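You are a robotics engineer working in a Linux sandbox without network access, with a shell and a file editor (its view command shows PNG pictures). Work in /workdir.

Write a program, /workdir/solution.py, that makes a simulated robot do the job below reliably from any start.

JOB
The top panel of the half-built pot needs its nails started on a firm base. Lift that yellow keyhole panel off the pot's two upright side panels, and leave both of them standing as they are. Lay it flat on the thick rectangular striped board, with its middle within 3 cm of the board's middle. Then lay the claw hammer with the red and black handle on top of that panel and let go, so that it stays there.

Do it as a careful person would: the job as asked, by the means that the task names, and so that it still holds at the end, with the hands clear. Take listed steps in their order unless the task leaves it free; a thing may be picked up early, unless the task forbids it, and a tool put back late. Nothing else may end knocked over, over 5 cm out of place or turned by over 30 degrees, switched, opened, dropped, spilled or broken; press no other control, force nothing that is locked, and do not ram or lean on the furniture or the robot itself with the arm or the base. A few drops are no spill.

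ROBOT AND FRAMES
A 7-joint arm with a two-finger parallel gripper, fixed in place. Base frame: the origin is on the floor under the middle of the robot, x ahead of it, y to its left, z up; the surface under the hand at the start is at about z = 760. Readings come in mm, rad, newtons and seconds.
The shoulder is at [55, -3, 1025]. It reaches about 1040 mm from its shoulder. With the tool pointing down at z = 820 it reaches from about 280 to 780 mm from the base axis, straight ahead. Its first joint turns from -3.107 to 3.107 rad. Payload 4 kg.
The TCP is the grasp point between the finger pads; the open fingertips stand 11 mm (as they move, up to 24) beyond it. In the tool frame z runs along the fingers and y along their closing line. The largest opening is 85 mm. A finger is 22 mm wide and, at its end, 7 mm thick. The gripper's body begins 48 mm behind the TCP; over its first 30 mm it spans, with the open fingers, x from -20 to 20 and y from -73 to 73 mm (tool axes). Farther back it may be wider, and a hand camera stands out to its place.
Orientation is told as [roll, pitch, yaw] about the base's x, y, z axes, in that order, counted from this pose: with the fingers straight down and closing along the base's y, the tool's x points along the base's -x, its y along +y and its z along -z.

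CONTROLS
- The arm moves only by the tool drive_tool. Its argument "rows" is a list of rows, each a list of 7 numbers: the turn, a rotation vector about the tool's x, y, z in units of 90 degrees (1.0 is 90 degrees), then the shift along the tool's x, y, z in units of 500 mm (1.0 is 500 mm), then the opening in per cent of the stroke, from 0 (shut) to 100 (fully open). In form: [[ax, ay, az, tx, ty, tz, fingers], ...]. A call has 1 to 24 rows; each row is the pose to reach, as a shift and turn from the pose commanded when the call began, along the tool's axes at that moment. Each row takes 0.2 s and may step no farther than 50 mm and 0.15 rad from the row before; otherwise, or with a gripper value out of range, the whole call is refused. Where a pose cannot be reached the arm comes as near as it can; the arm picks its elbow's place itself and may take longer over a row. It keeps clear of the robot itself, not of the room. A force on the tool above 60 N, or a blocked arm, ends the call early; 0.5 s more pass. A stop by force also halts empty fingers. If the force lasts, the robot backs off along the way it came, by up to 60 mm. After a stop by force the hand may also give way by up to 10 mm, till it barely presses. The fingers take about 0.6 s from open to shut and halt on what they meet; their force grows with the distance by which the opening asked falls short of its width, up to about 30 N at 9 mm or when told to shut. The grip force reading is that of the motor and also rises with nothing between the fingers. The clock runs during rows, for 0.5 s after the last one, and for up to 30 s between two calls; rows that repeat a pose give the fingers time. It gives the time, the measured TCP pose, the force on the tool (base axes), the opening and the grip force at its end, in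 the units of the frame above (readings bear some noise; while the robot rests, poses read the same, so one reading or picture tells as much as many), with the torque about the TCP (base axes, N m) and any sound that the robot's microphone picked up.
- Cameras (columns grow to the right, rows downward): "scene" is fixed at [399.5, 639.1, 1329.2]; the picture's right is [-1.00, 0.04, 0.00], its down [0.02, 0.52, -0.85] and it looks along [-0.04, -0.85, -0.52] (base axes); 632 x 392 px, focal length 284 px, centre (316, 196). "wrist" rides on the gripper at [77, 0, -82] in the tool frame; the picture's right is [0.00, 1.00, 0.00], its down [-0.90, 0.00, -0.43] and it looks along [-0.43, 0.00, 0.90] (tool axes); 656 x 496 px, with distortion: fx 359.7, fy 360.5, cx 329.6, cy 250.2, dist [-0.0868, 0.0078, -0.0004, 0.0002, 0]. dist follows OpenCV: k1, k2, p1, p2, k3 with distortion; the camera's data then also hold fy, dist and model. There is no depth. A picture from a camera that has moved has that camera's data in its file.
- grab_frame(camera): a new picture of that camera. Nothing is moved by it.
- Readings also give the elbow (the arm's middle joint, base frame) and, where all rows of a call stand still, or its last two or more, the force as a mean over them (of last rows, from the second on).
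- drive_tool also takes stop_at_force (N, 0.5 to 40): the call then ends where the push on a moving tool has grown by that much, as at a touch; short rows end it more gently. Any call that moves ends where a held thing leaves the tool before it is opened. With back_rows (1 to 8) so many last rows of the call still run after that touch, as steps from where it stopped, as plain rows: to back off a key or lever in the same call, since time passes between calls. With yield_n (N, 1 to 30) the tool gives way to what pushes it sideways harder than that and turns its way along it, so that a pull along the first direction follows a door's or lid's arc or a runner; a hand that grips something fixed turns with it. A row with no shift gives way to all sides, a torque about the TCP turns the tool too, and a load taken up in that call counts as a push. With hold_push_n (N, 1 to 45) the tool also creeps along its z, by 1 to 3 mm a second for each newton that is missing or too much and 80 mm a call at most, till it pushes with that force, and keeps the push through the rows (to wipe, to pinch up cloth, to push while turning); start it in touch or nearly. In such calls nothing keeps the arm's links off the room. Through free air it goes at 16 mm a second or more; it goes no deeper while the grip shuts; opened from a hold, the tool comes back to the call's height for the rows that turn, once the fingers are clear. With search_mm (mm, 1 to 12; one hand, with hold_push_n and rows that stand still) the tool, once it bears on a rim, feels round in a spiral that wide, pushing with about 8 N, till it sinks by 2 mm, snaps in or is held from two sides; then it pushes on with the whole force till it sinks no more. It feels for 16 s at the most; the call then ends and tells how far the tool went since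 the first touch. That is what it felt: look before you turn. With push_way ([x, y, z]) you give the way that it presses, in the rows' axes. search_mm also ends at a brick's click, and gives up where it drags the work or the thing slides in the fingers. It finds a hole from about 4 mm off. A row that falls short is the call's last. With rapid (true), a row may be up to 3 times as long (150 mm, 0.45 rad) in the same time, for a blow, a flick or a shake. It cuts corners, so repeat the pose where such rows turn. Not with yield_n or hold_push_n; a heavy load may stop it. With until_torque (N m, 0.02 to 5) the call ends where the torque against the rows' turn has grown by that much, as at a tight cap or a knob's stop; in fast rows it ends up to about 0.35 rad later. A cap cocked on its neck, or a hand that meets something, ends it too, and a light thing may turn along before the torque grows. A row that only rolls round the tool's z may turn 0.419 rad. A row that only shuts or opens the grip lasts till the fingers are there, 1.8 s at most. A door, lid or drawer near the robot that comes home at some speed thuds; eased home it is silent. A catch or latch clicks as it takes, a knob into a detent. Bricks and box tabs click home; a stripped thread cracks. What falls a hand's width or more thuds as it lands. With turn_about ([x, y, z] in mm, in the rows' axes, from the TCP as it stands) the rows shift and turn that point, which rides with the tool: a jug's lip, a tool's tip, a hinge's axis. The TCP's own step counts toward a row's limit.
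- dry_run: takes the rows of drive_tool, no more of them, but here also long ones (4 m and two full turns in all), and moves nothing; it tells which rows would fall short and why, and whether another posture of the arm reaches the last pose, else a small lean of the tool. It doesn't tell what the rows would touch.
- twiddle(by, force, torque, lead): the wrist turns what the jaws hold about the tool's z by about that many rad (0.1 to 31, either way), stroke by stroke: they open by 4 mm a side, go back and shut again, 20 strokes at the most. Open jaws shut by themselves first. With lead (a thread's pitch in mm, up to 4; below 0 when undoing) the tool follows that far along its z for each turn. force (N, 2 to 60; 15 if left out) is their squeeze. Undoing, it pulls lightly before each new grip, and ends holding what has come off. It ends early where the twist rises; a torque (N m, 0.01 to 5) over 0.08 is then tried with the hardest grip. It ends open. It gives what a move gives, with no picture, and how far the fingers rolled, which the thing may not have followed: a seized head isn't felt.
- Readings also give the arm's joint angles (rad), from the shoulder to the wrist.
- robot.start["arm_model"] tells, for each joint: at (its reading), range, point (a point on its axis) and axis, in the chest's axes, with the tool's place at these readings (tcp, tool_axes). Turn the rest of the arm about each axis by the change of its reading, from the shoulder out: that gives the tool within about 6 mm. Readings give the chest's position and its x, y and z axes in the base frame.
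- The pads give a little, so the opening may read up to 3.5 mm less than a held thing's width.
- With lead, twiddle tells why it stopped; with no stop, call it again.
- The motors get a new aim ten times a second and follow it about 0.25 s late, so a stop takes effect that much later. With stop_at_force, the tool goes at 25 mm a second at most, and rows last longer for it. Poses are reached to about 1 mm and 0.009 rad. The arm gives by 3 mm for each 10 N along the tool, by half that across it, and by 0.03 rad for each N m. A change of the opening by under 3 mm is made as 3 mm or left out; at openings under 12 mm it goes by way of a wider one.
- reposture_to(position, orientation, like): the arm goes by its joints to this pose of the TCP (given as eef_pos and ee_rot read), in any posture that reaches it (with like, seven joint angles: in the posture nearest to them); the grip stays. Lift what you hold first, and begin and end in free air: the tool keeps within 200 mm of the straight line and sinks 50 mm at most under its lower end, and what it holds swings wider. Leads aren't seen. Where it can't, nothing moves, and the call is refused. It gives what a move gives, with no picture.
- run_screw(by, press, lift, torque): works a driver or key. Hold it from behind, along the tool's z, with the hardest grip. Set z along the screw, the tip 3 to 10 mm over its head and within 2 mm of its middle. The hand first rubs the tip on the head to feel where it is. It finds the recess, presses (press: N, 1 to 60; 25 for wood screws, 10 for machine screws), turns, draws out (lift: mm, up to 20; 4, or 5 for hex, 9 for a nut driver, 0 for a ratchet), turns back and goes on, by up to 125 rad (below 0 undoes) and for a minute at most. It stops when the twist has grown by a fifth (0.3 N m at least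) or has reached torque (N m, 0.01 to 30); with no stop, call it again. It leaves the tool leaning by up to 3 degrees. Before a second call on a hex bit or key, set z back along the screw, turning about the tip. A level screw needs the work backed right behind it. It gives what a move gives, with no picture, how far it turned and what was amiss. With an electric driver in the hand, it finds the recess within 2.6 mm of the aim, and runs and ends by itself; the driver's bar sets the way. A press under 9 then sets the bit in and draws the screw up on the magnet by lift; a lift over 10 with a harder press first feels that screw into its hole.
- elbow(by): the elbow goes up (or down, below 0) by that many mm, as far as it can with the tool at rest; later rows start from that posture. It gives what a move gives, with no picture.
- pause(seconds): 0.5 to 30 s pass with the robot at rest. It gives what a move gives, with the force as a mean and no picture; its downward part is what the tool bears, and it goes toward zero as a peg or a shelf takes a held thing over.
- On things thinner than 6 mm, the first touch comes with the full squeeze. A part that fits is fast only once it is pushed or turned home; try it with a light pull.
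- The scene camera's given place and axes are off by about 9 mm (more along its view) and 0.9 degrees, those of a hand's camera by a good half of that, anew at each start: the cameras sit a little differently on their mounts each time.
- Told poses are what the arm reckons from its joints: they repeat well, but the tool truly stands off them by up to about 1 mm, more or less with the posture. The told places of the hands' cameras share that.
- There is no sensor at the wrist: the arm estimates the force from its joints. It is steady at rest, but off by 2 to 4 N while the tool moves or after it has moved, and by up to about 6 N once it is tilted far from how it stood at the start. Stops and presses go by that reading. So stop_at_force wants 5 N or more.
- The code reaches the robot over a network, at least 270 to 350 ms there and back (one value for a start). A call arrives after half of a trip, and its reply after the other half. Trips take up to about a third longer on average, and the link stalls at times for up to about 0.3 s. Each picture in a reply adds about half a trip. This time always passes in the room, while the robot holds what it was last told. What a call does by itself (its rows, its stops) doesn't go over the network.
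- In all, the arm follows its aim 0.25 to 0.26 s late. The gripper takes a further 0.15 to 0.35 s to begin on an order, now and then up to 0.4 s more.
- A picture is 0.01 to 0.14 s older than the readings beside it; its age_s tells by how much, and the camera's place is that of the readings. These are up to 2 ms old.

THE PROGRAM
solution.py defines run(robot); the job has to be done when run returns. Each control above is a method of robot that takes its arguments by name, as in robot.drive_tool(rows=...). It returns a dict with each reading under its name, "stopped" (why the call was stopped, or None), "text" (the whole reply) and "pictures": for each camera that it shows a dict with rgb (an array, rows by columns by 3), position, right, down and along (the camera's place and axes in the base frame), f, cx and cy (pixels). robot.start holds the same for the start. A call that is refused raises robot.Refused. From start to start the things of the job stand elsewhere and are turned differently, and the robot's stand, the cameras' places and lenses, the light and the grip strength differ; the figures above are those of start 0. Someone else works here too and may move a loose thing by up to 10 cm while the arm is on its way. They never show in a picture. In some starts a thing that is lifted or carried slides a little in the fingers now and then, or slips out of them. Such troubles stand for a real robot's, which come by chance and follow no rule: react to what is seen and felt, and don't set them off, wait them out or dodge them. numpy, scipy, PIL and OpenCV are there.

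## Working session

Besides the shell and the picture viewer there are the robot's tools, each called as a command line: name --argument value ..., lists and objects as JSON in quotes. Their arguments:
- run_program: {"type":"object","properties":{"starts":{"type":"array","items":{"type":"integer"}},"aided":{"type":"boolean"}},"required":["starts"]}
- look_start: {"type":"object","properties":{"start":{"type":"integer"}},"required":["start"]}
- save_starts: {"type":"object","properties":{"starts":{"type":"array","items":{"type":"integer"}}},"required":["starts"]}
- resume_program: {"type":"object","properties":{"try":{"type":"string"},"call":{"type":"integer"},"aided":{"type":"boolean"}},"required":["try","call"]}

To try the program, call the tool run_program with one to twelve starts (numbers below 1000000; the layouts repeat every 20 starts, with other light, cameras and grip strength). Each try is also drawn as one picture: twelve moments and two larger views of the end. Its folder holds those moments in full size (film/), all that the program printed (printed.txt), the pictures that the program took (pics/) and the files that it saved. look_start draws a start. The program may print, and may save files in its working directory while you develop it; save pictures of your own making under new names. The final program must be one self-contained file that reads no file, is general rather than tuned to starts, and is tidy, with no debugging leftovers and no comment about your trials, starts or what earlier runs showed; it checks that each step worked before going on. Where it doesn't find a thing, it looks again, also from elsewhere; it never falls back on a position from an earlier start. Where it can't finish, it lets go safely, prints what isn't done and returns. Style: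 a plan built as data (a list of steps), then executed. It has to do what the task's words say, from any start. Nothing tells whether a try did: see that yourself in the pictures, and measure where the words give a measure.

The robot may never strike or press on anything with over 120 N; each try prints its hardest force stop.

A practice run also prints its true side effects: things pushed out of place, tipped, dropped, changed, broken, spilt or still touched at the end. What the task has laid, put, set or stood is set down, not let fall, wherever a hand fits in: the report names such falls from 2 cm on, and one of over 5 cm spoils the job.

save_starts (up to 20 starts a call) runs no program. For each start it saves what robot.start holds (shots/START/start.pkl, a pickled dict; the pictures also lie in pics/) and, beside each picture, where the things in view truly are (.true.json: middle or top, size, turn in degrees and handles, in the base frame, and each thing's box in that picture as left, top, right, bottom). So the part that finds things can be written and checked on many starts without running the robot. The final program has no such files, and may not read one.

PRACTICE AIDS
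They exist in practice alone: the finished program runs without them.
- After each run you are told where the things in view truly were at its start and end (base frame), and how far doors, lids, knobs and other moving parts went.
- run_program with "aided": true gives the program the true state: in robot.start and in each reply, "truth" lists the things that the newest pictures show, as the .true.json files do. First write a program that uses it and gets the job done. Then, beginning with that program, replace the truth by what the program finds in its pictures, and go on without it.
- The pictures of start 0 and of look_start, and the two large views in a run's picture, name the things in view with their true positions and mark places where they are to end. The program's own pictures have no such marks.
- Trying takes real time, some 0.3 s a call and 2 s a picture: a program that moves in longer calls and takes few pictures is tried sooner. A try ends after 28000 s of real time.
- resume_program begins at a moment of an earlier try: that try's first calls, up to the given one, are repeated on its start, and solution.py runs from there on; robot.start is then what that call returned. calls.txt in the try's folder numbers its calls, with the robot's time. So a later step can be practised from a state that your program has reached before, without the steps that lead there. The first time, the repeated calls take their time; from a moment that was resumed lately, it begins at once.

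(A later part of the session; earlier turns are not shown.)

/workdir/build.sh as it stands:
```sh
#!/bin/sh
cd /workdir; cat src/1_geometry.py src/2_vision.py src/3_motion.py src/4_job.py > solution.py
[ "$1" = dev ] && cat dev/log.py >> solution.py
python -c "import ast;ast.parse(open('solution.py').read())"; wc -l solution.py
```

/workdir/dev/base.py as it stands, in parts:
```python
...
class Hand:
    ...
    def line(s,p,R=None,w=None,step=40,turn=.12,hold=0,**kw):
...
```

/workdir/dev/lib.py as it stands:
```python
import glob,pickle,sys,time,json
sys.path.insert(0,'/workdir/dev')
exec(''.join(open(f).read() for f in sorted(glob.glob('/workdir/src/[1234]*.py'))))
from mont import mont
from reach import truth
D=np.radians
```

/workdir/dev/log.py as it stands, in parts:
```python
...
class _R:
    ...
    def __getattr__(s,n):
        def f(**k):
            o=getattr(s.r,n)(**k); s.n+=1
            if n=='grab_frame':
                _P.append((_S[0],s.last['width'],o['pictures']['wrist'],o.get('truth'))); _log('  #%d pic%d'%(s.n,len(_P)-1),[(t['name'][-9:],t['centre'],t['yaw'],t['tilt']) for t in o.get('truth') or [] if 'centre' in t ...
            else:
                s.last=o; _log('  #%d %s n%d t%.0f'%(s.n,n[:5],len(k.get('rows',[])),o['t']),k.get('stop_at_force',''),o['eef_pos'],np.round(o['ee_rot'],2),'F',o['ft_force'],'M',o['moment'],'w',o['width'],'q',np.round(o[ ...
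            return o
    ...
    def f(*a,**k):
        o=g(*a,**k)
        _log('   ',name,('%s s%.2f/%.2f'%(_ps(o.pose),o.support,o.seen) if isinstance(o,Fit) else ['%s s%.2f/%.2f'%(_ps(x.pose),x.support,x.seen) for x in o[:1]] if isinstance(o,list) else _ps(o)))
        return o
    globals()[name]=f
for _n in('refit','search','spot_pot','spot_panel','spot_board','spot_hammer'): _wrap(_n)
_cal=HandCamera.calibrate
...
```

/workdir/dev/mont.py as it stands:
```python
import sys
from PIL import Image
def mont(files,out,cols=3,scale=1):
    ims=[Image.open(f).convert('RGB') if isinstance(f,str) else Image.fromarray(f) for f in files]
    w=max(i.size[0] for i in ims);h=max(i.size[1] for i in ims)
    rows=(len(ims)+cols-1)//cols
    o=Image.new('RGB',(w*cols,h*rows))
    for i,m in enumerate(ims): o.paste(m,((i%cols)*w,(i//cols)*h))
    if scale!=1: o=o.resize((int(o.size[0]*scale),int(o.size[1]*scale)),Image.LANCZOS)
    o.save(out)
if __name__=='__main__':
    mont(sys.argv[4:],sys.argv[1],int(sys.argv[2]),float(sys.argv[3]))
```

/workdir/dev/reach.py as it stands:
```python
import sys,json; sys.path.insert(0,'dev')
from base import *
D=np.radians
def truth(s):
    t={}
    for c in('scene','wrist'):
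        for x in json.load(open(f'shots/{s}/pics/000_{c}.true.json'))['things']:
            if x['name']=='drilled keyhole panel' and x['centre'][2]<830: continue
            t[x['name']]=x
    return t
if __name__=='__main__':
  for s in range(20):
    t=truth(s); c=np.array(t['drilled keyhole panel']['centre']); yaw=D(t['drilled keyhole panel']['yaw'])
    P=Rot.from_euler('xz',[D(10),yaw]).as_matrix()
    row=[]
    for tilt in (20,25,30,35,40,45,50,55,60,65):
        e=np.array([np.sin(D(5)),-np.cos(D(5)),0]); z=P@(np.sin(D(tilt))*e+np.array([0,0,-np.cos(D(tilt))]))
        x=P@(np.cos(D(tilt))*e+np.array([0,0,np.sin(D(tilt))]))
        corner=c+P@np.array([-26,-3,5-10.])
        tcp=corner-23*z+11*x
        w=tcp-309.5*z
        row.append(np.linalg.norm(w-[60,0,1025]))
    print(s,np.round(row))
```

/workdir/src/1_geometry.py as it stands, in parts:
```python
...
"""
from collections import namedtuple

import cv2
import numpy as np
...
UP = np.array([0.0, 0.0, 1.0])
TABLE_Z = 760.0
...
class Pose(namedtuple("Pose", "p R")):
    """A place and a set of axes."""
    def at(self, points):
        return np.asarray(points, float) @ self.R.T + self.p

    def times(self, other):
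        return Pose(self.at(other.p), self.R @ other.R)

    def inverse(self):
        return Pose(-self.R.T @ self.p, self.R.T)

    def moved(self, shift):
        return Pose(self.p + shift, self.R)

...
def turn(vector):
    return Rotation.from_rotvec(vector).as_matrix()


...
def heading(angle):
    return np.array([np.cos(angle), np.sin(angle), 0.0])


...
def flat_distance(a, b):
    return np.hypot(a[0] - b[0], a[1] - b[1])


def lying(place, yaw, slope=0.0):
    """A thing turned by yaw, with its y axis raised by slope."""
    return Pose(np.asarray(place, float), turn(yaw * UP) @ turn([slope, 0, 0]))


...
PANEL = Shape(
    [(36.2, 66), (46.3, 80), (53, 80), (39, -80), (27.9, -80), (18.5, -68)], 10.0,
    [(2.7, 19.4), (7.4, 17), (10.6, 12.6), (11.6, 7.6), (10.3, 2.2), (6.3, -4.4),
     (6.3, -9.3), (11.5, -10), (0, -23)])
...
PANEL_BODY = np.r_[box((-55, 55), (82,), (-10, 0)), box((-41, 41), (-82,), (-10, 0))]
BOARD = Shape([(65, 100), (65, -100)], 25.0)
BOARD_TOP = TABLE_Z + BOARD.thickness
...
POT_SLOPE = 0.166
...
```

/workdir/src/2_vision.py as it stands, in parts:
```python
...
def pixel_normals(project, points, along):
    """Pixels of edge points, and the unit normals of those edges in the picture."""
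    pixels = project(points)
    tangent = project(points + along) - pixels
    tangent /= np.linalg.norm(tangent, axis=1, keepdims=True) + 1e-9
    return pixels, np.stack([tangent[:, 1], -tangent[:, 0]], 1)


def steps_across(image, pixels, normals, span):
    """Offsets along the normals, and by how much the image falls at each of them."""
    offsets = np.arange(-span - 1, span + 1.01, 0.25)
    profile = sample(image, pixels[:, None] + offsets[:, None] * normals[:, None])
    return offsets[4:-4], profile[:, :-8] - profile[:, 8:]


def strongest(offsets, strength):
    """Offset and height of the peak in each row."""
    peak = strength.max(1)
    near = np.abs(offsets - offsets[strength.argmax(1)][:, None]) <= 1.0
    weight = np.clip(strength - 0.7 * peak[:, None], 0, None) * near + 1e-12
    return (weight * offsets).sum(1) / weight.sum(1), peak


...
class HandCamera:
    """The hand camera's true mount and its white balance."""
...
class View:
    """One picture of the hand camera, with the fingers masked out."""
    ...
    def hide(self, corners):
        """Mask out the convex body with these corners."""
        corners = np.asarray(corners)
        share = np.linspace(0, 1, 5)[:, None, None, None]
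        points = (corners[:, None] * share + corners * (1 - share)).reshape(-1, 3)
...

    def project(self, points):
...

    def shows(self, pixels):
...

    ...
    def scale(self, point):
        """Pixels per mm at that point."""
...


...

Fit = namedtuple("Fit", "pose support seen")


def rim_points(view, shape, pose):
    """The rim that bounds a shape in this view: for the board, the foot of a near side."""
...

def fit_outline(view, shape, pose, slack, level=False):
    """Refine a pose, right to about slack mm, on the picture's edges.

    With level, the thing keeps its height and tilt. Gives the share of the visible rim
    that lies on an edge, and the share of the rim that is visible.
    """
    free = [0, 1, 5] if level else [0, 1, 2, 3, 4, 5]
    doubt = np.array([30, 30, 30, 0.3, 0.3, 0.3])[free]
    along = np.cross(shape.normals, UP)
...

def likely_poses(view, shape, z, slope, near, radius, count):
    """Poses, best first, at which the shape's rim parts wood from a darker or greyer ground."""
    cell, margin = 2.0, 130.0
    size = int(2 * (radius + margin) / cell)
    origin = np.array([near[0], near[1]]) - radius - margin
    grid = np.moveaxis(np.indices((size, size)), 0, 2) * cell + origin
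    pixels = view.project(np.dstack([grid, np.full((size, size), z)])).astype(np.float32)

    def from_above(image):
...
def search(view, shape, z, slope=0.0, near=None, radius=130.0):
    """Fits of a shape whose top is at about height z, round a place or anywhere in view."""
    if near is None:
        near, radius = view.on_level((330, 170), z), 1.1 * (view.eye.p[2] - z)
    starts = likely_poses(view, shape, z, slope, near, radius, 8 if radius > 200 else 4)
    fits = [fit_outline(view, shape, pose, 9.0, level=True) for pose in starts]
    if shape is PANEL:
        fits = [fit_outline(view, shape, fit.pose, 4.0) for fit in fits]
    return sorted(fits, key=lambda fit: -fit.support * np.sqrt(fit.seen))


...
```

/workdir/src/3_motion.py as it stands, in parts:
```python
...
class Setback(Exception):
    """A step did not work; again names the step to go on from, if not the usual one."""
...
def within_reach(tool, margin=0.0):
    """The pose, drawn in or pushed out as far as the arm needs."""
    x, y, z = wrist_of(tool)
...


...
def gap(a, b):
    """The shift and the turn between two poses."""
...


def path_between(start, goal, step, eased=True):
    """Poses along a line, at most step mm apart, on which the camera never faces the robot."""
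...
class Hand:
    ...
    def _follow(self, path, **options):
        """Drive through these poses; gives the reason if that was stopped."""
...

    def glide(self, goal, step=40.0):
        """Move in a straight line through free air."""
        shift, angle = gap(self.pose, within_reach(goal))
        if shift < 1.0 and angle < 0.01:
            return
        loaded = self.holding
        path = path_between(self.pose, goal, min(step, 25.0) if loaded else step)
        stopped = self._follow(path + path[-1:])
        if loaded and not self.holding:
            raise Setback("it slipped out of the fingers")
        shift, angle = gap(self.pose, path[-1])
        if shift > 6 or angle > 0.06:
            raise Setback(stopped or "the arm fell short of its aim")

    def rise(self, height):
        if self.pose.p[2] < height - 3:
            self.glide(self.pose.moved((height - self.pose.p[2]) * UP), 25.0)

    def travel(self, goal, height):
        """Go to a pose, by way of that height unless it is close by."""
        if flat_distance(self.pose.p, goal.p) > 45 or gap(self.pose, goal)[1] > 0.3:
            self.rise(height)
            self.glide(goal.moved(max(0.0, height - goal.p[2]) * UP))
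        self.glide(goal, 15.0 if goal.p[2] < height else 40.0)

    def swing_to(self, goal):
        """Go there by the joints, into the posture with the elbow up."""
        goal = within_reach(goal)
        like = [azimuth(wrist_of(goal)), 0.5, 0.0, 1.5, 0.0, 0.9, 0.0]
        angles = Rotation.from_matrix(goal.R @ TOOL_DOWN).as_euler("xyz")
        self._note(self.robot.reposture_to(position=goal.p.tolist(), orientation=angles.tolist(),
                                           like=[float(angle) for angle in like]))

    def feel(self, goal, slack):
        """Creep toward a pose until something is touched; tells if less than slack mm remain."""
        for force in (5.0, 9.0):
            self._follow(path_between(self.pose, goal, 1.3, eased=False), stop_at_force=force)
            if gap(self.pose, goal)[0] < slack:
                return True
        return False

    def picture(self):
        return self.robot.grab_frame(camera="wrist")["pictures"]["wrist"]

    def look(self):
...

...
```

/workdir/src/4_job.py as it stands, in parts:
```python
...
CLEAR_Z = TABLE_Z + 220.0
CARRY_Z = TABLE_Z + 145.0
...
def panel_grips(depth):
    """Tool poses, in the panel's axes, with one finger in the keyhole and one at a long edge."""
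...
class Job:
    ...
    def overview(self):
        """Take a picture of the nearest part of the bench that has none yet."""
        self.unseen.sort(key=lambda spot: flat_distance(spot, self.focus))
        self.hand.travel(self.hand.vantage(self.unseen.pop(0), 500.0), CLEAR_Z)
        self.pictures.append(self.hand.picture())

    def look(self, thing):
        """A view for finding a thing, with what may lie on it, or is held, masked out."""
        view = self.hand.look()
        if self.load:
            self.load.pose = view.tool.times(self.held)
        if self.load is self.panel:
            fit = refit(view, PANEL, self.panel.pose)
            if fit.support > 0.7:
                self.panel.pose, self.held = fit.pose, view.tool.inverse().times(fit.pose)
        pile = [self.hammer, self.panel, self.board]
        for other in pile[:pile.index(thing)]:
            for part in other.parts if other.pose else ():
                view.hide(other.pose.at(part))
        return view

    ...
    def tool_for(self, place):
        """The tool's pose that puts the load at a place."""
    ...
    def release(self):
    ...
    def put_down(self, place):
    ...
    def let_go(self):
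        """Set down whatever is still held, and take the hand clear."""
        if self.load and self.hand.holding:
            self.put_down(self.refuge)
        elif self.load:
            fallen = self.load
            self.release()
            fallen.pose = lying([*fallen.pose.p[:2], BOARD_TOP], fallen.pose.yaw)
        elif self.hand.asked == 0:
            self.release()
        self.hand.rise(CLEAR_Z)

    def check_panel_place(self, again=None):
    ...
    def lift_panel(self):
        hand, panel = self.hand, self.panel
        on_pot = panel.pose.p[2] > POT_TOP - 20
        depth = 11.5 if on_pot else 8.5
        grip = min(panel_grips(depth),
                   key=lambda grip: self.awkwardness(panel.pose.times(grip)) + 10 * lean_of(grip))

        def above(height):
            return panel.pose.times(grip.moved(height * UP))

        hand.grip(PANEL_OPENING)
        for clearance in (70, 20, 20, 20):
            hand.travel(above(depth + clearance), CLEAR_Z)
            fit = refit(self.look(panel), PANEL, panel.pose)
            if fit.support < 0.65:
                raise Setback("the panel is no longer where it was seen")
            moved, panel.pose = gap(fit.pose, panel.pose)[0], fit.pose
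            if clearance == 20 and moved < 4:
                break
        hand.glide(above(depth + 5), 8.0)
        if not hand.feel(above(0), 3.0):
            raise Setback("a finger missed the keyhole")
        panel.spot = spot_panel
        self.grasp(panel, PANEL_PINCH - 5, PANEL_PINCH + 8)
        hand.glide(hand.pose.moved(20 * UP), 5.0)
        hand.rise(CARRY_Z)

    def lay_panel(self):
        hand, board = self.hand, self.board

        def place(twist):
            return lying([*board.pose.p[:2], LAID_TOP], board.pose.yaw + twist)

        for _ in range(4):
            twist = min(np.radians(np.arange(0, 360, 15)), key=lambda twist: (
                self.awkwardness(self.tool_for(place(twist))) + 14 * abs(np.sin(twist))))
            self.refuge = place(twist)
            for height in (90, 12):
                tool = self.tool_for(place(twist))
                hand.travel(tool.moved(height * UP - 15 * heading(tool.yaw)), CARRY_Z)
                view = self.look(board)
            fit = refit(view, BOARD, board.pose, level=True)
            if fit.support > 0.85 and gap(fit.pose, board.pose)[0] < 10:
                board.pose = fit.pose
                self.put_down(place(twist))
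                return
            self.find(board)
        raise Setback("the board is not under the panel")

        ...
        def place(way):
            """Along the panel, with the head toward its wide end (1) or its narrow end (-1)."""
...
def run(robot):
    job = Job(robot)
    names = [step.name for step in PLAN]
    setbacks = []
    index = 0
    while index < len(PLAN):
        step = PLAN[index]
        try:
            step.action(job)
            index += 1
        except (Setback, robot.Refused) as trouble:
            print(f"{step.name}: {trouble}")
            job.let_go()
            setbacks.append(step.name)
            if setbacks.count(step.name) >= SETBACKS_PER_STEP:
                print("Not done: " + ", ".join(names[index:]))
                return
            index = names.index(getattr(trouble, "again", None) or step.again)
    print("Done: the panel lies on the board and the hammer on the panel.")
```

```bash
cd /workdir && python - <<'EOF'
s=open('dev/log.py').read()
s=s.replace("""[(t['name'][-9:],t['centre'],t['yaw'],t['tilt']) for t in o.get('truth') or [] if 'centre' in t and 'drill ' not in t['name']+' '])""","""' '.join('%s%s y%s t%s'%(t['name'][:2],[int(x) for x in t['centre']],t.get('yaw'),t.get('tilt')) for t in o.get('truth') or [] if t['name'] in('scrap board','claw hammer','drilled keyhole panel','plain panel') and not(t['name'][0]=='d' and round(t['yaw'])%45 in(17,26,24) and t['centre'][2]<803)))""")
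open('dev/log.py','w').write(s)
EOF
cut -c1-260 runs/006_start1/log.txt
```

```text
STEP measure the camera
  #1 repos n0 t8  [445.6, 198.4, 1160.1] [-0.    0.3  -2.67] F [-1.3, 0.8, -0.6] M [-0.05, -0.21, -0.06] w 85.2 q [0.2, 0.1, -0.3, 1.5, 0.0, 1.3, -0.0]  
  #2 drive n3 t10  [445.6, 198.3, 1159.8] [-0.    0.3  -2.67] F [-1.3, 0.7, -0.7] M [-0.04, -0.2, -0.05] w 85.2 q [0.2, 0.1, -0.3, 1.5, 0.0, 1.3, -0.0]  
  #3 pic0 [('ole panel', [812.0, -227.0, 836.0], 38.0, 10), ('rap board', [510.0, -35.0, 772.0], 22.0, 0), ('aw hammer', [593.0, -288.0, 773.0], -123.0, 3), ('ain panel', [841.0, -196.0, 798.0], 123.0, 90), ('ain panel', [776.0, -247.0, 798.0], 133.0, 90), ('o
  #4 drive n9 t13  [631.7, 292.5, 1153.8] [ 0.    0.45 -2.67] F [-2.3, -0.7, -1.4] M [-0.08, -0.45, -0.02] w 85.2 q [0.3, 0.5, -0.3, 1.0, 0.2, 1.2, -0.1]  
  #5 pic1 [('ole panel', [812.0, -227.0, 836.0], 38.0, 10), ('rap board', [510.0, -35.0, 772.0], 22.0, 0), ('aw hammer', [593.0, -288.0, 773.0], -123.0, 3), ('ain panel', [841.0, -196.0, 798.0], 123.0, 90), ('ain panel', [776.0, -247.0, 798.0], 133.0, 90), ('o
    calib 0.97 [-2.013e+00  7.609e+00  1.348e+00  2.000e-03  1.000e-03  2.000e-03]
STEP find the panel
    search ['[830.7  59.4 791.4] y52.7 t6.4 s0.73/0.63']
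    spot_pot None
    search ['[676.4 518.2 854.6] y7.9 t4.4 s0.53/1.00']
    spot_pot None
  #6 drive n16 t20  [270.5, 386.6, 1160.1] [ 0.    0.3  -2.07] F [-0.7, -0.9, -1.8] M [0.22, -0.19, -0.12] w 85.2 q [0.5, 0.1, -0.6, 1.4, 0.1, 1.3, -0.1]  
  #7 pic2 [('ole panel', [812.0, -227.0, 836.0], 38.0, 10), ('rap board', [510.0, -35.0, 772.0], 22.0, 0), ('aw hammer', [593.0, -288.0, 773.0], -123.0, 3), ('ain panel', [841.0, -196.0, 798.0], 123.0, 90), ('ain panel', [776.0, -247.0, 798.0], 133.0, 90)]
    search ['[645.5 475.3 829.3] y82.7 t18.0 s0.71/0.68']
    spot_pot None
  #8 drive n21 t26  [495.9, -57.3, 1160.4] [0.   0.3  3.01] F [-1.3, -0.4, -0.2] M [-0.01, -0.08, 0.11] w 85.2 q [-0.1, 0.1, 0.1, 1.4, -0.0, 1.3, 0.0]  
  #9 drive n2 t27  [496.1, -55.9, 1160.9] [0.   0.3  3.01] F [-1.4, -0.8, 0.2] M [0.05, -0.16, 0.11] w 85.2 q [-0.1, 0.1, 0.0, 1.5, -0.0, 1.3, 0.0]  
  #10 pic3 [('ole panel', [812.0, -227.0, 836.0], 38.0, 10), ('rap board', [510.0, -35.0, 772.0], 22.0, 0), ('aw hammer', [593.0, -288.0, 773.0], -123.0, 3), ('ain panel', [841.0, -196.0, 798.0], 123.0, 90), ('ain panel', [776.0, -247.0, 798.0], 133.0, 90)]
    search ['[489.1 -13.  808.6] y-153.8 t15.3 s0.58/1.00']
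    spot_pot None
  #11 drive n24 t34  [374.0, 560.7, 1156.1] [-0.    0.44 -2.07] F [1.2, -0.5, -1.5] M [0.18, 0.09, 0.13] w 85.2 q [0.8, 0.5, -0.5, 0.9, 0.3, 1.3, -0.1]  
  #12 drive n3 t36  [371.8, 569.7, 1155.8] [-0.    0.45 -2.07] F [-0.2, -0.4, -1.8] M [0.12, -0.18, 0.08] w 85.2 q [0.9, 0.5, -0.4, 0.9, 0.3, 1.3, -0.1]  
  #13 drive n2 t37  [370.9, 570.0, 1155.3] [-0.    0.46 -2.07] F [-0.6, -1.0, -3.1] M [0.31, -0.27, 0.05] w 85.2 q [0.9, 0.5, -0.4, 0.9, 0.3, 1.3, -0.2]  
  #14 pic4 [('ole panel', [812.0, -227.0, 836.0], 38.0, 10), ('rap board', [510.0, -35.0, 772.0], 22.0, 0), ('aw hammer', [593.0, -288.0, 773.0], -123.0, 3), ('ain panel', [841.0, -196.0, 798.0], 123.0, 90), ('ain panel', [776.0, -247.0, 798.0], 133.0, 90), ('
    search ['[709.2 575.9 858.1] y-77.6 t12.2 s0.47/1.00']
    spot_pot None
  #15 drive n24 t44  [679.2, -36.8, 1156.6] [0.   0.45 3.01] F [-0.5, -1.2, 0.1] M [0.01, 0.0, 0.18] w 85.2 q [-0.0, 0.4, 0.0, 1.1, 0.0, 1.2, -0.1]  
  #16 drive n6 t46  [703.1, -83.3, 1156.6] [0.   0.45 3.01] F [-0.5, 0.3, -0.7] M [-0.21, 0.01, 0.02] w 85.2 q [-0.1, 0.5, 0.0, 0.9, -0.0, 1.2, 0.0]  
  #17 drive n2 t47  [703.1, -83.5, 1154.6] [-0.    0.44  3.02] F [0.1, -0.3, -0.1] M [-0.08, 0.09, 0.08] w 85.2 q [-0.1, 0.5, 0.0, 0.9, -0.0, 1.3, 0.0]  
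  #18 pic5 [('ole panel', [812.0, -227.0, 836.0], 38.0, 10), ('rap board', [510.0, -35.0, 772.0], 22.0, 0), ('aw hammer', [593.0, -288.0, 773.0], -123.0, 3), ('ain panel', [841.0, -196.0, 798.0], 123.0, 90), ('ain panel', [776.0, -247.0, 798.0], 133.0, 90), ('
    search ['[822.7  62.8 805.3] y-117.5 t10.0 s1.00/1.00']
    spot_pot [ 813.3 -223.2  844.3] y38.0 t8.0
  #19 drive n7 t51  [748.9, -204.3, 1074.8] [0.   0.3  2.85] F [-1.6, -0.2, 0.2] M [-0.08, -0.05, 0.17] w 85.2 q [-0.3, 0.9, 0.1, 0.5, -0.0, 1.5, 0.0]  
  #20 pic6 [('ole panel', [812.0, -227.0, 836.0], 38.0, 10), ('rap board', [510.0, -35.0, 772.0], 22.0, 0), ('aw hammer', [593.0, -288.0, 773.0], -123.0, 3), ('ain panel', [841.0, -196.0, 798.0], 123.0, 90), ('ain panel', [776.0, -247.0, 798.0], 133.0, 90), ('
    search ['[ 814.5 -225.2  842.6] y38.0 t9.3 s0.99/1.00']
    spot_pot [ 814.5 -225.2  842.6] y38.0 t9.3
STEP find the board
    search ['[511.4 -30.6 785. ] y21.5 t0.0 s1.00/0.81']
    spot_board [511.4 -30.6 785. ] y21.5 t0.0
  #21 drive n15 t56  [444.3, -27.0, 1015.5] [0.   0.3  3.07] F [-0.6, -0.8, -0.1] M [0.21, -0.1, 0.06] w 85.2 q [-0.2, 0.0, -0.1, 2.0, 0.0, 0.8, -0.0]  
  #22 pic7 [('ole panel', [812.0, -227.0, 836.0], 38.0, 10), ('rap board', [510.0, -35.0, 772.0], 22.0, 0), ('aw hammer', [593.0, -288.0, 773.0], -123.0, 3), ('ain panel', [841.0, -196.0, 798.0], 123.0, 90), ('ain panel', [776.0, -247.0, 798.0], 133.0, 90), ('
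    search ['[511.8 -32.7 785. ] y21.6 t0.0 s1.00/1.00']
    spot_board [511.8 -32.7 785. ] y21.6 t0.0
STEP lift the panel
  #23 drive n3 t58  [444.4, -27.2, 1015.4] [0.   0.3  3.07] F [-0.7, -0.9, 0.0] M [0.21, -0.11, 0.06] w 47.2 q [-0.2, 0.0, -0.1, 2.0, 0.0, 0.8, -0.0]  
  #24 drive n18 t63  [778.4, -244.6, 979.2] [-0.    0.27  2.33] F [-0.6, -0.4, 1.1] M [0.03, 0.09, 0.07] w 47.2 q [-0.3, 1.1, 0.1, 0.2, 0.0, 1.6, -0.5]  
  #25 drive n6 t65  [791.5, -249.8, 938.0] [-0.    0.27  2.32] F [-1.2, 0.2, 0.2] M [-0.08, -0.07, 0.06] w 47.2 q [-0.3, 1.2, 0.1, 0.2, 0.0, 1.5, -0.5]  
  #26 pic8 [('ole panel', [812.0, -227.0, 836.0], 38.0, 10), ('rap board', [510.0, -35.0, 772.0], 22.0, 0), ('aw hammer', [593.0, -288.0, 773.0], -123.0, 3), ('ain panel', [841.0, -196.0, 798.0], 123.0, 90), ('ain panel', [776.0, -247.0, 798.0], 133.0, 90), ('
    refit [ 813.6 -226.3  842.1] y37.8 t9.3 s0.99/0.78
  #27 drive n7 t68  [795.1, -249.0, 887.5] [-0.    0.27  2.32] F [0.8, -1.1, 1.2] M [0.21, 0.22, 0.09] w 47.2 q [-0.3, 1.2, 0.1, 0.4, 0.0, 1.3, -0.5]  
  #28 pic9 [('ole panel', [812.0, -227.0, 836.0], 38.0, 10), ('rap board', [510.0, -35.0, 772.0], 22.0, 0), ('aw hammer', [593.0, -288.0, 773.0], -123.0, 3), ('ain panel', [841.0, -196.0, 798.0], 123.0, 90), ('ain panel', [776.0, -247.0, 798.0], 133.0, 90), ('
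    refit [ 813.1 -226.4  842.4] y37.9 t9.4 s1.00/0.72
  #29 drive n3 t70  [792.8, -246.3, 872.7] [-0.02  0.28  2.31] F [-0.6, -0.7, 1.0] M [0.09, -0.09, 0.2] w 47.2 q [-0.2, 1.1, 0.1, 0.5, 0.0, 1.2, -0.6]  
  #30 drive n13 t73 5.0 [790.8, -244.7, 856.4] [-0.01  0.27  2.31] F [-0.5, -0.8, 1.9] M [0.02, 0.02, 0.17] w 47.2 q [-0.2, 1.2, 0.1, 0.5, 0.0, 1.2, -0.6]  
  #31 drive n3 t75  [790.8, -244.6, 856.4] [-0.01  0.27  2.31] F [-0.5, -0.7, 1.9] M [0.01, 0.03, 0.17] w 36.0 q [-0.2, 1.2, 0.1, 0.5, 0.0, 1.2, -0.6]  
  #32 drive n7 t77  [790.6, -244.4, 875.9] [-0.01  0.27  2.31] F [-2.1, -1.1, 0.5] M [0.05, -0.18, 0.04] w 36.0 q [-0.2, 1.1, 0.1, 0.5, 0.0, 1.3, -0.5]  
  #33 drive n3 t78  [790.7, -244.5, 904.8] [-0.01  0.27  2.31] F [-0.5, -0.5, -1.0] M [-0.05, -0.05, 0.06] w 36.0 q [-0.3, 1.1, 0.1, 0.4, 0.0, 1.3, -0.5]  
STEP lay the panel on the board
  #34 drive n24 t84  [654.8, -130.8, 905.4] [ 0.    0.4  -1.82] F [-0.6, 0.1, -2.4] M [0.15, -0.04, 0.02] w 36.0 q [-0.7, 1.0, -0.6, 1.0, 0.1, 1.3, 1.6]  
  #35 drive n22 t89  [545.6, -37.8, 905.0] [ 0.01  0.44 -1.1 ] F [-2.1, 1.0, -1.8] M [0.08, -0.3, -0.1] w 36.0 q [-0.7, 0.9, -0.8, 1.3, 0.2, 1.4, 2.0]  
  #36 drive n2 t90  [546.0, -37.2, 899.1] [ 0.01  0.43 -1.1 ] F [-0.5, 1.0, -1.6] M [0.03, -0.04, -0.05] w 36.0 q [-0.7, 0.9, -0.8, 1.3, 0.2, 1.4, 2.0]  
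  #37 pic10 [('ole panel', [518.0, -46.0, 879.0], -158.0, 0), ('rap board', [510.0, -35.0, 772.0], 22.0, 0), ('aw hammer', [593.0, -288.0, 773.0], -123.0, 3), ('ain panel', [841.0, -196.0, 798.0], 123.0, 90), ('ain panel', [776.0, -247.0, 798.0], 133.0, 90), (
    refit [518.  -45.5 884.6] y-158.2 t0.8 s0.96/0.46
  #38 drive n9 t94  [545.9, -37.8, 820.6] [-0.01  0.42 -1.12] F [-0.2, -0.4, -2.3] M [0.19, -0.01, 0.07] w 36.0 q [-0.7, 1.0, -0.8, 1.4, 0.3, 1.2, 2.0]  
  #39 pic11 [('ole panel', [519.0, -46.0, 801.0], -159.0, 1), ('rap board', [510.0, -35.0, 772.0], 22.0, 0), ('aw hammer', [593.0, -288.0, 773.0], -123.0, 3), ('ain panel', [841.0, -196.0, 798.0], 123.0, 90), ('ain panel', [776.0, -247.0, 798.0], 133.0, 90), (
    refit [517.7 -46.3 806.6] y-159.1 t0.9 s0.98/0.47
    refit [508.1 -33.9 785. ] y21.6 t0.0 s0.79/0.55
  #40 drive n11 t97  [545.7, -38.5, 980.8] [-0.01  0.42 -1.12] F [-0.7, 0.4, -1.9] M [0.06, -0.05, -0.15] w 36.0 q [-0.7, 0.8, -0.8, 1.2, 0.2, 1.6, 2.0]  
  #41 drive n14 t101  [403.6, -189.1, 989.5] [-0.01  0.43 -1.12] F [-0.5, -0.5, -2.2] M [0.25, 0.02, -0.01] w 36.0 q [-1.1, 0.7, -0.9, 1.4, 0.2, 1.6, 2.3]  
  #42 drive n2 t102  [403.7, -188.8, 990.7] [-0.01  0.43 -1.12] F [-0.3, -0.6, -3.1] M [0.31, 0.02, -0.02] w 36.0 q [-1.1, 0.7, -0.9, 1.4, 0.2, 1.6, 2.3]  
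  #43 pic12 [('ole panel', [376.0, -197.0, 971.0], -158.0, 1), ('rap board', [510.0, -35.0, 772.0], 22.0, 0), ('aw hammer', [593.0, -288.0, 773.0], -123.0, 3), ('ain panel', [841.0, -196.0, 798.0], 123.0, 90), ('ain panel', [776.0, -247.0, 798.0], 133.0, 90), 
    refit [ 375.7 -197.   977. ] y-158.5 t0.6 s1.00/0.47
    search ['[508.8 -32.8 785. ] y21.3 t0.0 s0.98/1.00']
    spot_board [508.8 -32.8 785. ] y21.3 t0.0
  #44 drive n15 t106  [542.6, -38.7, 905.1] [ 0.    0.42 -1.11] F [-0.4, 0.6, -2.5] M [-0.01, -0.02, 0.02] w 36.0 q [-0.7, 0.9, -0.8, 1.3, 0.2, 1.4, 2.0]  
  #45 drive n2 t108  [543.2, -37.8, 898.9] [-0.    0.43 -1.11] F [-0.6, 0.3, -1.1] M [-0.02, -0.08, 0.08] w 36.0 q [-0.7, 0.9, -0.8, 1.3, 0.2, 1.4, 2.0]  
  #46 pic13 [('ole panel', [516.0, -46.0, 880.0], -158.0, 0), ('rap board', [510.0, -35.0, 772.0], 22.0, 0), ('aw hammer', [593.0, -288.0, 773.0], -123.0, 3), ('ain panel', [841.0, -196.0, 798.0], 123.0, 90), ('ain panel', [776.0, -247.0, 798.0], 133.0, 90), (
    refit [516.5 -50.5 895.6] y-161.2 t12.3 s0.94/0.43
  #47 drive n11 t111  [540.5, -32.8, 814.5] [-0.23  0.4  -1.17] F [-6.6, 0.9, 20.0] M [0.02, -0.14, 0.06] w 36.0 q [-0.5, 1.1, -0.7, 1.2, 0.3, 1.4, 1.9]  
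SETBACK lay the panel on the board Setback('the arm fell short of its aim')
  #48 drive n3 t112  [539.9, -32.4, 813.9] [-0.22  0.37 -1.17] F [-6.1, -16.8, 42.6] M [-0.16, -0.53, -0.08] w 36.0 q [-0.5, 1.0, -0.7, 1.2, 0.3, 1.4, 1.9]  
```

View /workdir/runs/006_start1/film.png

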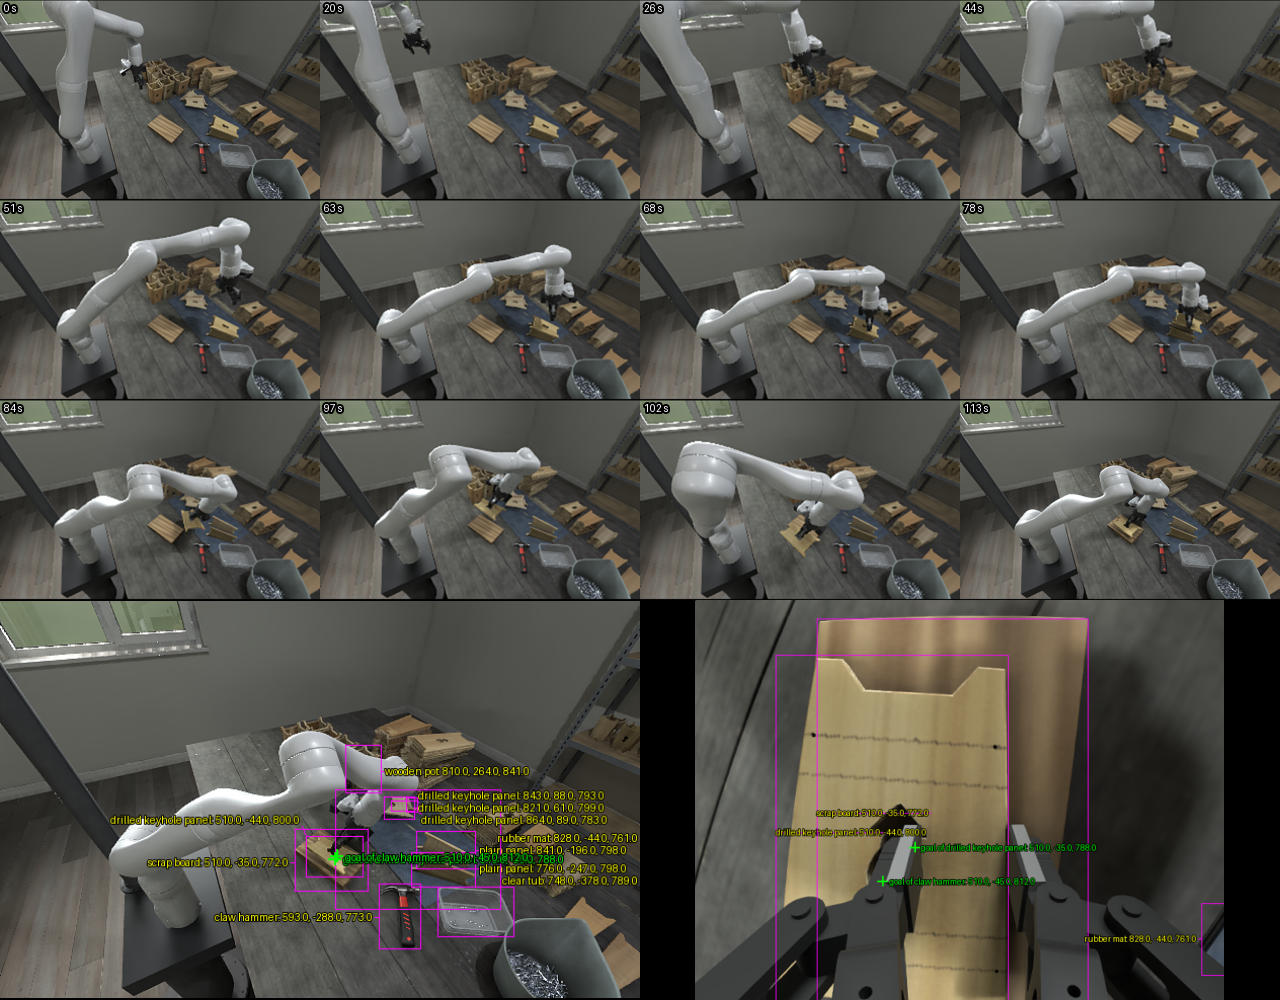

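```bash
cd /workdir && cat >> dev/lib.py <<'EOF'
def load(run):
    st,c,P=pickle.load(open(f'/workdir/runs/{run}/pics.pkl','rb')); cam=HandCamera(st)
    if c: cam.error,cam.white=c
    return cam,P
def draw(v,img,shape,pose,col):
    pts,_=rim_points(v,shape,pose)
    for p in v.project(pose.at(pts)): cv2.circle(img,tuple(int(round(x)) for x in p),1,col,-1)
def ps(p): return None if p is None else '%s y%.1f t%.1f'%(np.round(p.p,1),np.degrees(p.yaw),np.degrees(p.tilt))
def fs(f): return '%s s%.2f/%.2f'%(ps(f.pose),f.support,f.seen)
EOF
cat > /tmp/a.py <<'EOF'
exec(open('dev/lib.py').read())
cam,P=load('006_start1'); ims=[]
for i in (10,11,12,13):
    v=View(P[i][2],cam,P[i][1]); img=P[i][2]['rgb'].copy()
    if i==11: draw(v,img,BOARD,lying([508.1,-33.9,785],D(21.6)),(0,255,0))
    ims.append(img)
mont(ims,'/tmp/m.png',2,1)
EOF
python /tmp/a.py
```

```text
(no output)
```

View /tmp/m.png

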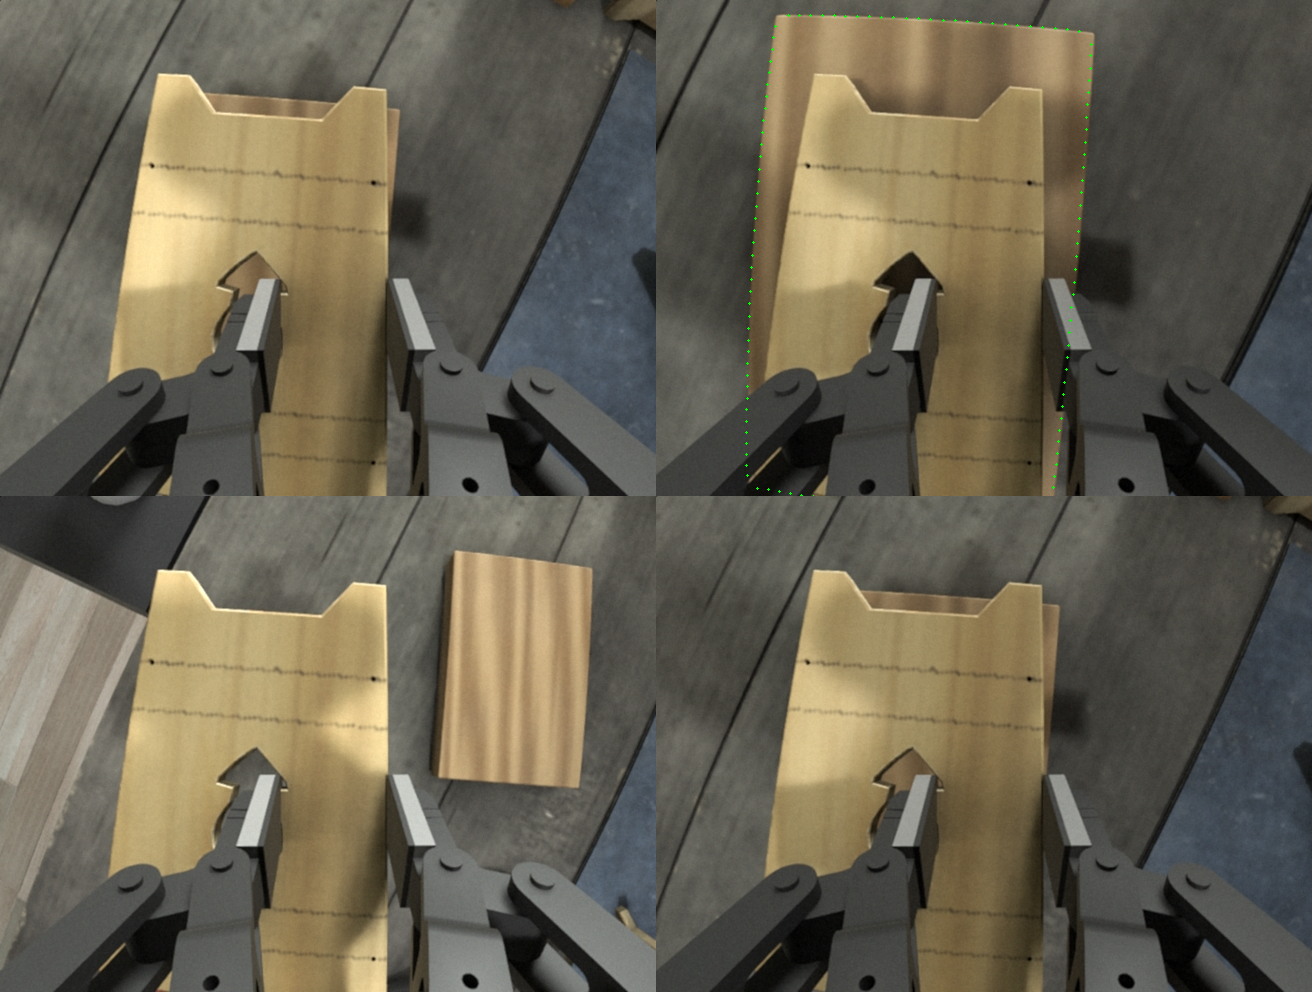

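```bash
cd /workdir && python - <<'EOF'
s=open('src/2_vision.py').read()
a=s.index('def fit_outline'); b=s.index('def likely_poses')
s=s[:a]+'''def fit_outline(view, shape, pose, slack, freedom=FREE):
    """Refine a pose, right to about slack mm, on the picture's edges.

    The rows of freedom are the shifts and turns that are allowed. Gives the share of the
    visible rim that lies on an edge, and the share of the rim that is visible.
    """
    doubt = np.where(freedom[:, :3].any(1), 30.0, 0.3)
    along = np.cross(shape.normals, UP)
    tolerance = max(0.9, (0.6 if freedom is FREE else 1.3) * view.scale(pose.p))

    def stepped(step):
        shift, angles = np.split(step @ freedom, 2)
        return Pose(pose.p + shift, turn(angles) @ pose.R)

    for share, least in ((1.0, 3), (0.7, 3), (0.4, 3), (0, 3), (0, 2), (0, 2)):
        span = max(share * slack * view.scale(pose.p), least, tolerance)
        points, facing = rim_points(view, shape, pose)
        pixels, normals = pixel_normals(view.project, pose.at(points), along @ pose.R.T)
        seen = view.shows(pixels + span * normals) & view.shows(pixels - span * normals)
        offsets, yellow = steps_across(view.yellow, pixels, normals, round(span))
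        _, light = steps_across(view.light, pixels, normals, round(span))
        strength = np.maximum(yellow, 0) + np.maximum(light, 0) * (0.15 if shape is BOARD else 0.6)
        offset, peak = strongest(offsets, strength * (1 - 0.3 * (offsets / span) ** 2))
        good = seen & (peak > 4.0)
        if good.sum() < 15:
            return Fit(pose, 0.0, seen.mean())
        weight = good * np.tanh(peak / 12.0) * np.where(facing, 0.5, 1.0)
        target = pixels + offset[:, None] * normals

        def misses(step):
            return ((view.project(stepped(step).at(points)) - target) * normals).sum(1)

        step = least_squares(lambda s: np.r_[weight * misses(s), s / doubt], np.zeros(len(freedom)),
                             loss="cauchy", f_scale=max(0.5, span / 4), x_scale=doubt, max_nfev=12).x
        on_edge = good & (np.abs(misses(step)) < tolerance)
        pose = stepped(step)
    return Fit(pose, on_edge.sum() / seen.sum(), seen.mean())


def refit(view, shape, pose, freedom=FREE):
    """The best fit of a shape that should be within a centimetre of this pose."""
    fits = [fit_outline(view, shape, pose, slack, freedom) for slack in (2.0, 4.0, 8.0)]
    best = max(fits, key=lambda fit: fit.support - 0.01 * np.linalg.norm(fit.pose.p - pose.p))
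    return fit_outline(view, shape, best.pose, 2.0, freedom)


def refit_held_panel(view, pose):
    """A pinched panel can only slide between the pads and turn about their closing line."""
    x, y, z = view.tool.R.T
    pinch = np.array([[*x, 0, 0, 0], [*z, 0, 0, 0], [0, 0, 0, *y]])
    return fit_outline(view, PANEL, refit(view, PANEL, pose, pinch).pose, 2.0)


'''+s[b:]
s=s.replace('''Fit = namedtuple("Fit", "pose support seen")
''','''Fit = namedtuple("Fit", "pose support seen")
FREE = np.eye(6)
LEVEL = FREE[[0, 1, 5]]
''').replace("9.0, level=True)","9.0, LEVEL)")
open('src/2_vision.py','w').write(s)

s=open('src/3_motion.py').read()
a=s.index('    def glide'); b=s.index('    def swing_to')
s=s[:a]+'''    def glide(self, goal, step=40.0):
        """Move in a straight line through free air."""
        loaded = self.holding
        path = path_between(self.pose, goal, min(step, 25.0) if loaded else step)
        stopped = self._follow(path + path[-1:])
        if loaded and not self.holding:
            raise Setback("it slipped out of the fingers")
        shift, angle = gap(self.pose, path[-1])
        if shift > 6 or angle > 0.06:
            raise Setback(stopped or "the arm fell short of its aim")

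    def feel(self, goal, slack, step=1.3, forces=(5.0, 9.0)):
        """Creep toward a pose until something is touched; tells if less than slack mm remain.

        A touch that comes sooner is tried again with the next force.
        """
        loaded = self.holding
        for force in forces:
            self._follow(path_between(self.pose, goal, step, eased=False), stop_at_force=force)
            if loaded and not self.holding:
                raise Setback("it slipped out of the fingers")
            if gap(self.pose, within_reach(goal))[0] < slack:
                return True
        return False

    def rise(self, height):
        if self.pose.p[2] < height - 3:
            self.glide(self.pose.moved((height - self.pose.p[2]) * UP), 25.0)

    def travel(self, goal, height):
        """Go to a pose, by way of that height unless it is close by; below it, stop at a touch."""
        over = goal.moved(max(0.0, height - goal.p[2]) * UP)
        if goal.p[2] >= height or flat_distance(self.pose.p, goal.p) > 45 or gap(self.pose, goal)[1] > 0.3:
            self.rise(height)
            self.glide(over)
        return goal.p[2] >= height or self.feel(goal, 4.0, step=5.0, forces=(10.0,))

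'''+s[b:]
a=s.index('    def feel(self, goal, slack):'); b=s.index('    def picture')
s=s[:a]+s[b:]
open('src/3_motion.py','w').write(s)

s=open('src/4_job.py').read()
s=s.replace("fit = refit(view, PANEL, self.panel.pose)","fit = refit_held_panel(view, self.panel.pose)")
s=s.replace("level=True","LEVEL")
s=s.replace('''            for height in (90, 12):
                tool = self.tool_for(place(twist))
                hand.travel(tool.moved(height * UP - 15 * heading(tool.yaw)), CARRY_Z)
                view = self.look(board)
            fit = refit(view, BOARD, board.pose, LEVEL)
''','''            tool = self.tool_for(place(twist))
            hand.travel(tool.moved(12 * UP - 8 * heading(tool.yaw)), CARRY_Z)
            fit = refit(self.look(board), BOARD, board.pose, LEVEL)
''')
s=s.replace('''        hand.glide(above(depth + 5), 8.0)
''','''        hand.travel(above(depth + 5), CLEAR_Z)
''')
s=s.replace('''        if self.load and self.hand.holding:
            self.put_down(self.refuge)
        elif self.load:
            fallen = self.load
            self.release()
            fallen.pose = lying([*fallen.pose.p[:2], BOARD_TOP], fallen.pose.yaw)
        elif self.hand.asked == 0:
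            self.release()
        self.hand.rise(CLEAR_Z)
''','''        hand, load = self.hand, self.load
        if load and hand.holding:
            with suppress(Setback):
                self.put_down(self.refuge)
        if self.load and hand.holding:
            with suppress(Setback):
                hand.feel(hand.pose.moved((TABLE_Z - hand.pose.p[2]) * UP), 0.0, step=3.0)
        if hand.asked == 0:
            self.release()
            if load:
                load.pose = lying([*load.pose.p[:2], BOARD_TOP], load.pose.yaw)
        hand.rise(CLEAR_Z)
''')
s=s.replace('''            job.let_go()
''','''            with suppress(Setback, robot.Refused):
                job.let_go()
''')
s=s.replace("key=lambda spot: flat_distance(spot, self.focus))","key=lambda spot: 2 * flat_distance(spot, self.focus) + flat_distance(spot, self.hand.pose.p))")
open('src/4_job.py','w').write(s)
s=open('src/1_geometry.py').read()
s=s.replace("from collections import namedtuple\n","from collections import namedtuple\nfrom contextlib import suppress\n")
open('src/1_geometry.py','w').write(s)
EOF
sed -i "s/for _n in('refit',/for _n in('refit','refit_held_panel',/" dev/log.py
cat > /tmp/a.py <<'EOF'
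exec(open('dev/lib.py').read())
cam,P=load('006_start1')
v=View(P[9][2],cam,P[9][1]); f=refit(v,PANEL,lying([812,-227,841],D(38),POT_SLOPE)); print(fs(f))
held=[g for g in panel_grips(11.5)][0].inverse()
for i in (10,11,12,13):
    v=View(P[i][2],cam,P[i][1]); f=refit_held_panel(v,v.tool.times(held)); print(i,fs(f),f.pose.inverse().times(v.tool).p.round(1),held.inverse().p.round(1))
    if i==11: v.hide(f.pose.at(PANEL_BODY)); print(fs(refit(v,BOARD,lying([511.8,-32.7,785],D(21.6)),LEVEL)))
EOF
python /tmp/a.py; ./build.sh dev
```

```text
[ 813.1 -226.4  842.4] y37.9 t9.4 s1.00/0.72
10 [518.  -45.5 884.6] y-158.2 t0.8 s0.96/0.46 [-28.4   2.4  13.7] [-28.1   2.1  14.1]
11 [517.7 -46.3 806.6] y-159.1 t0.9 s0.98/0.47 [-29.3   1.9  13.8] [-28.1   2.1  14.1]
[508.2 -33.9 785. ] y21.6 t0.0 s1.00/0.55
12 [ 375.7 -197.   977. ] y-158.5 t0.6 s1.00/0.47 [-28.3   2.6  14. ] [-28.1   2.1  14.1]
13 [515.6 -46.  885.3] y-158.4 t0.2 s0.98/0.46 [-28.4   2.5  13.8] [-28.1   2.1  14.1]
1083 solution.py
```

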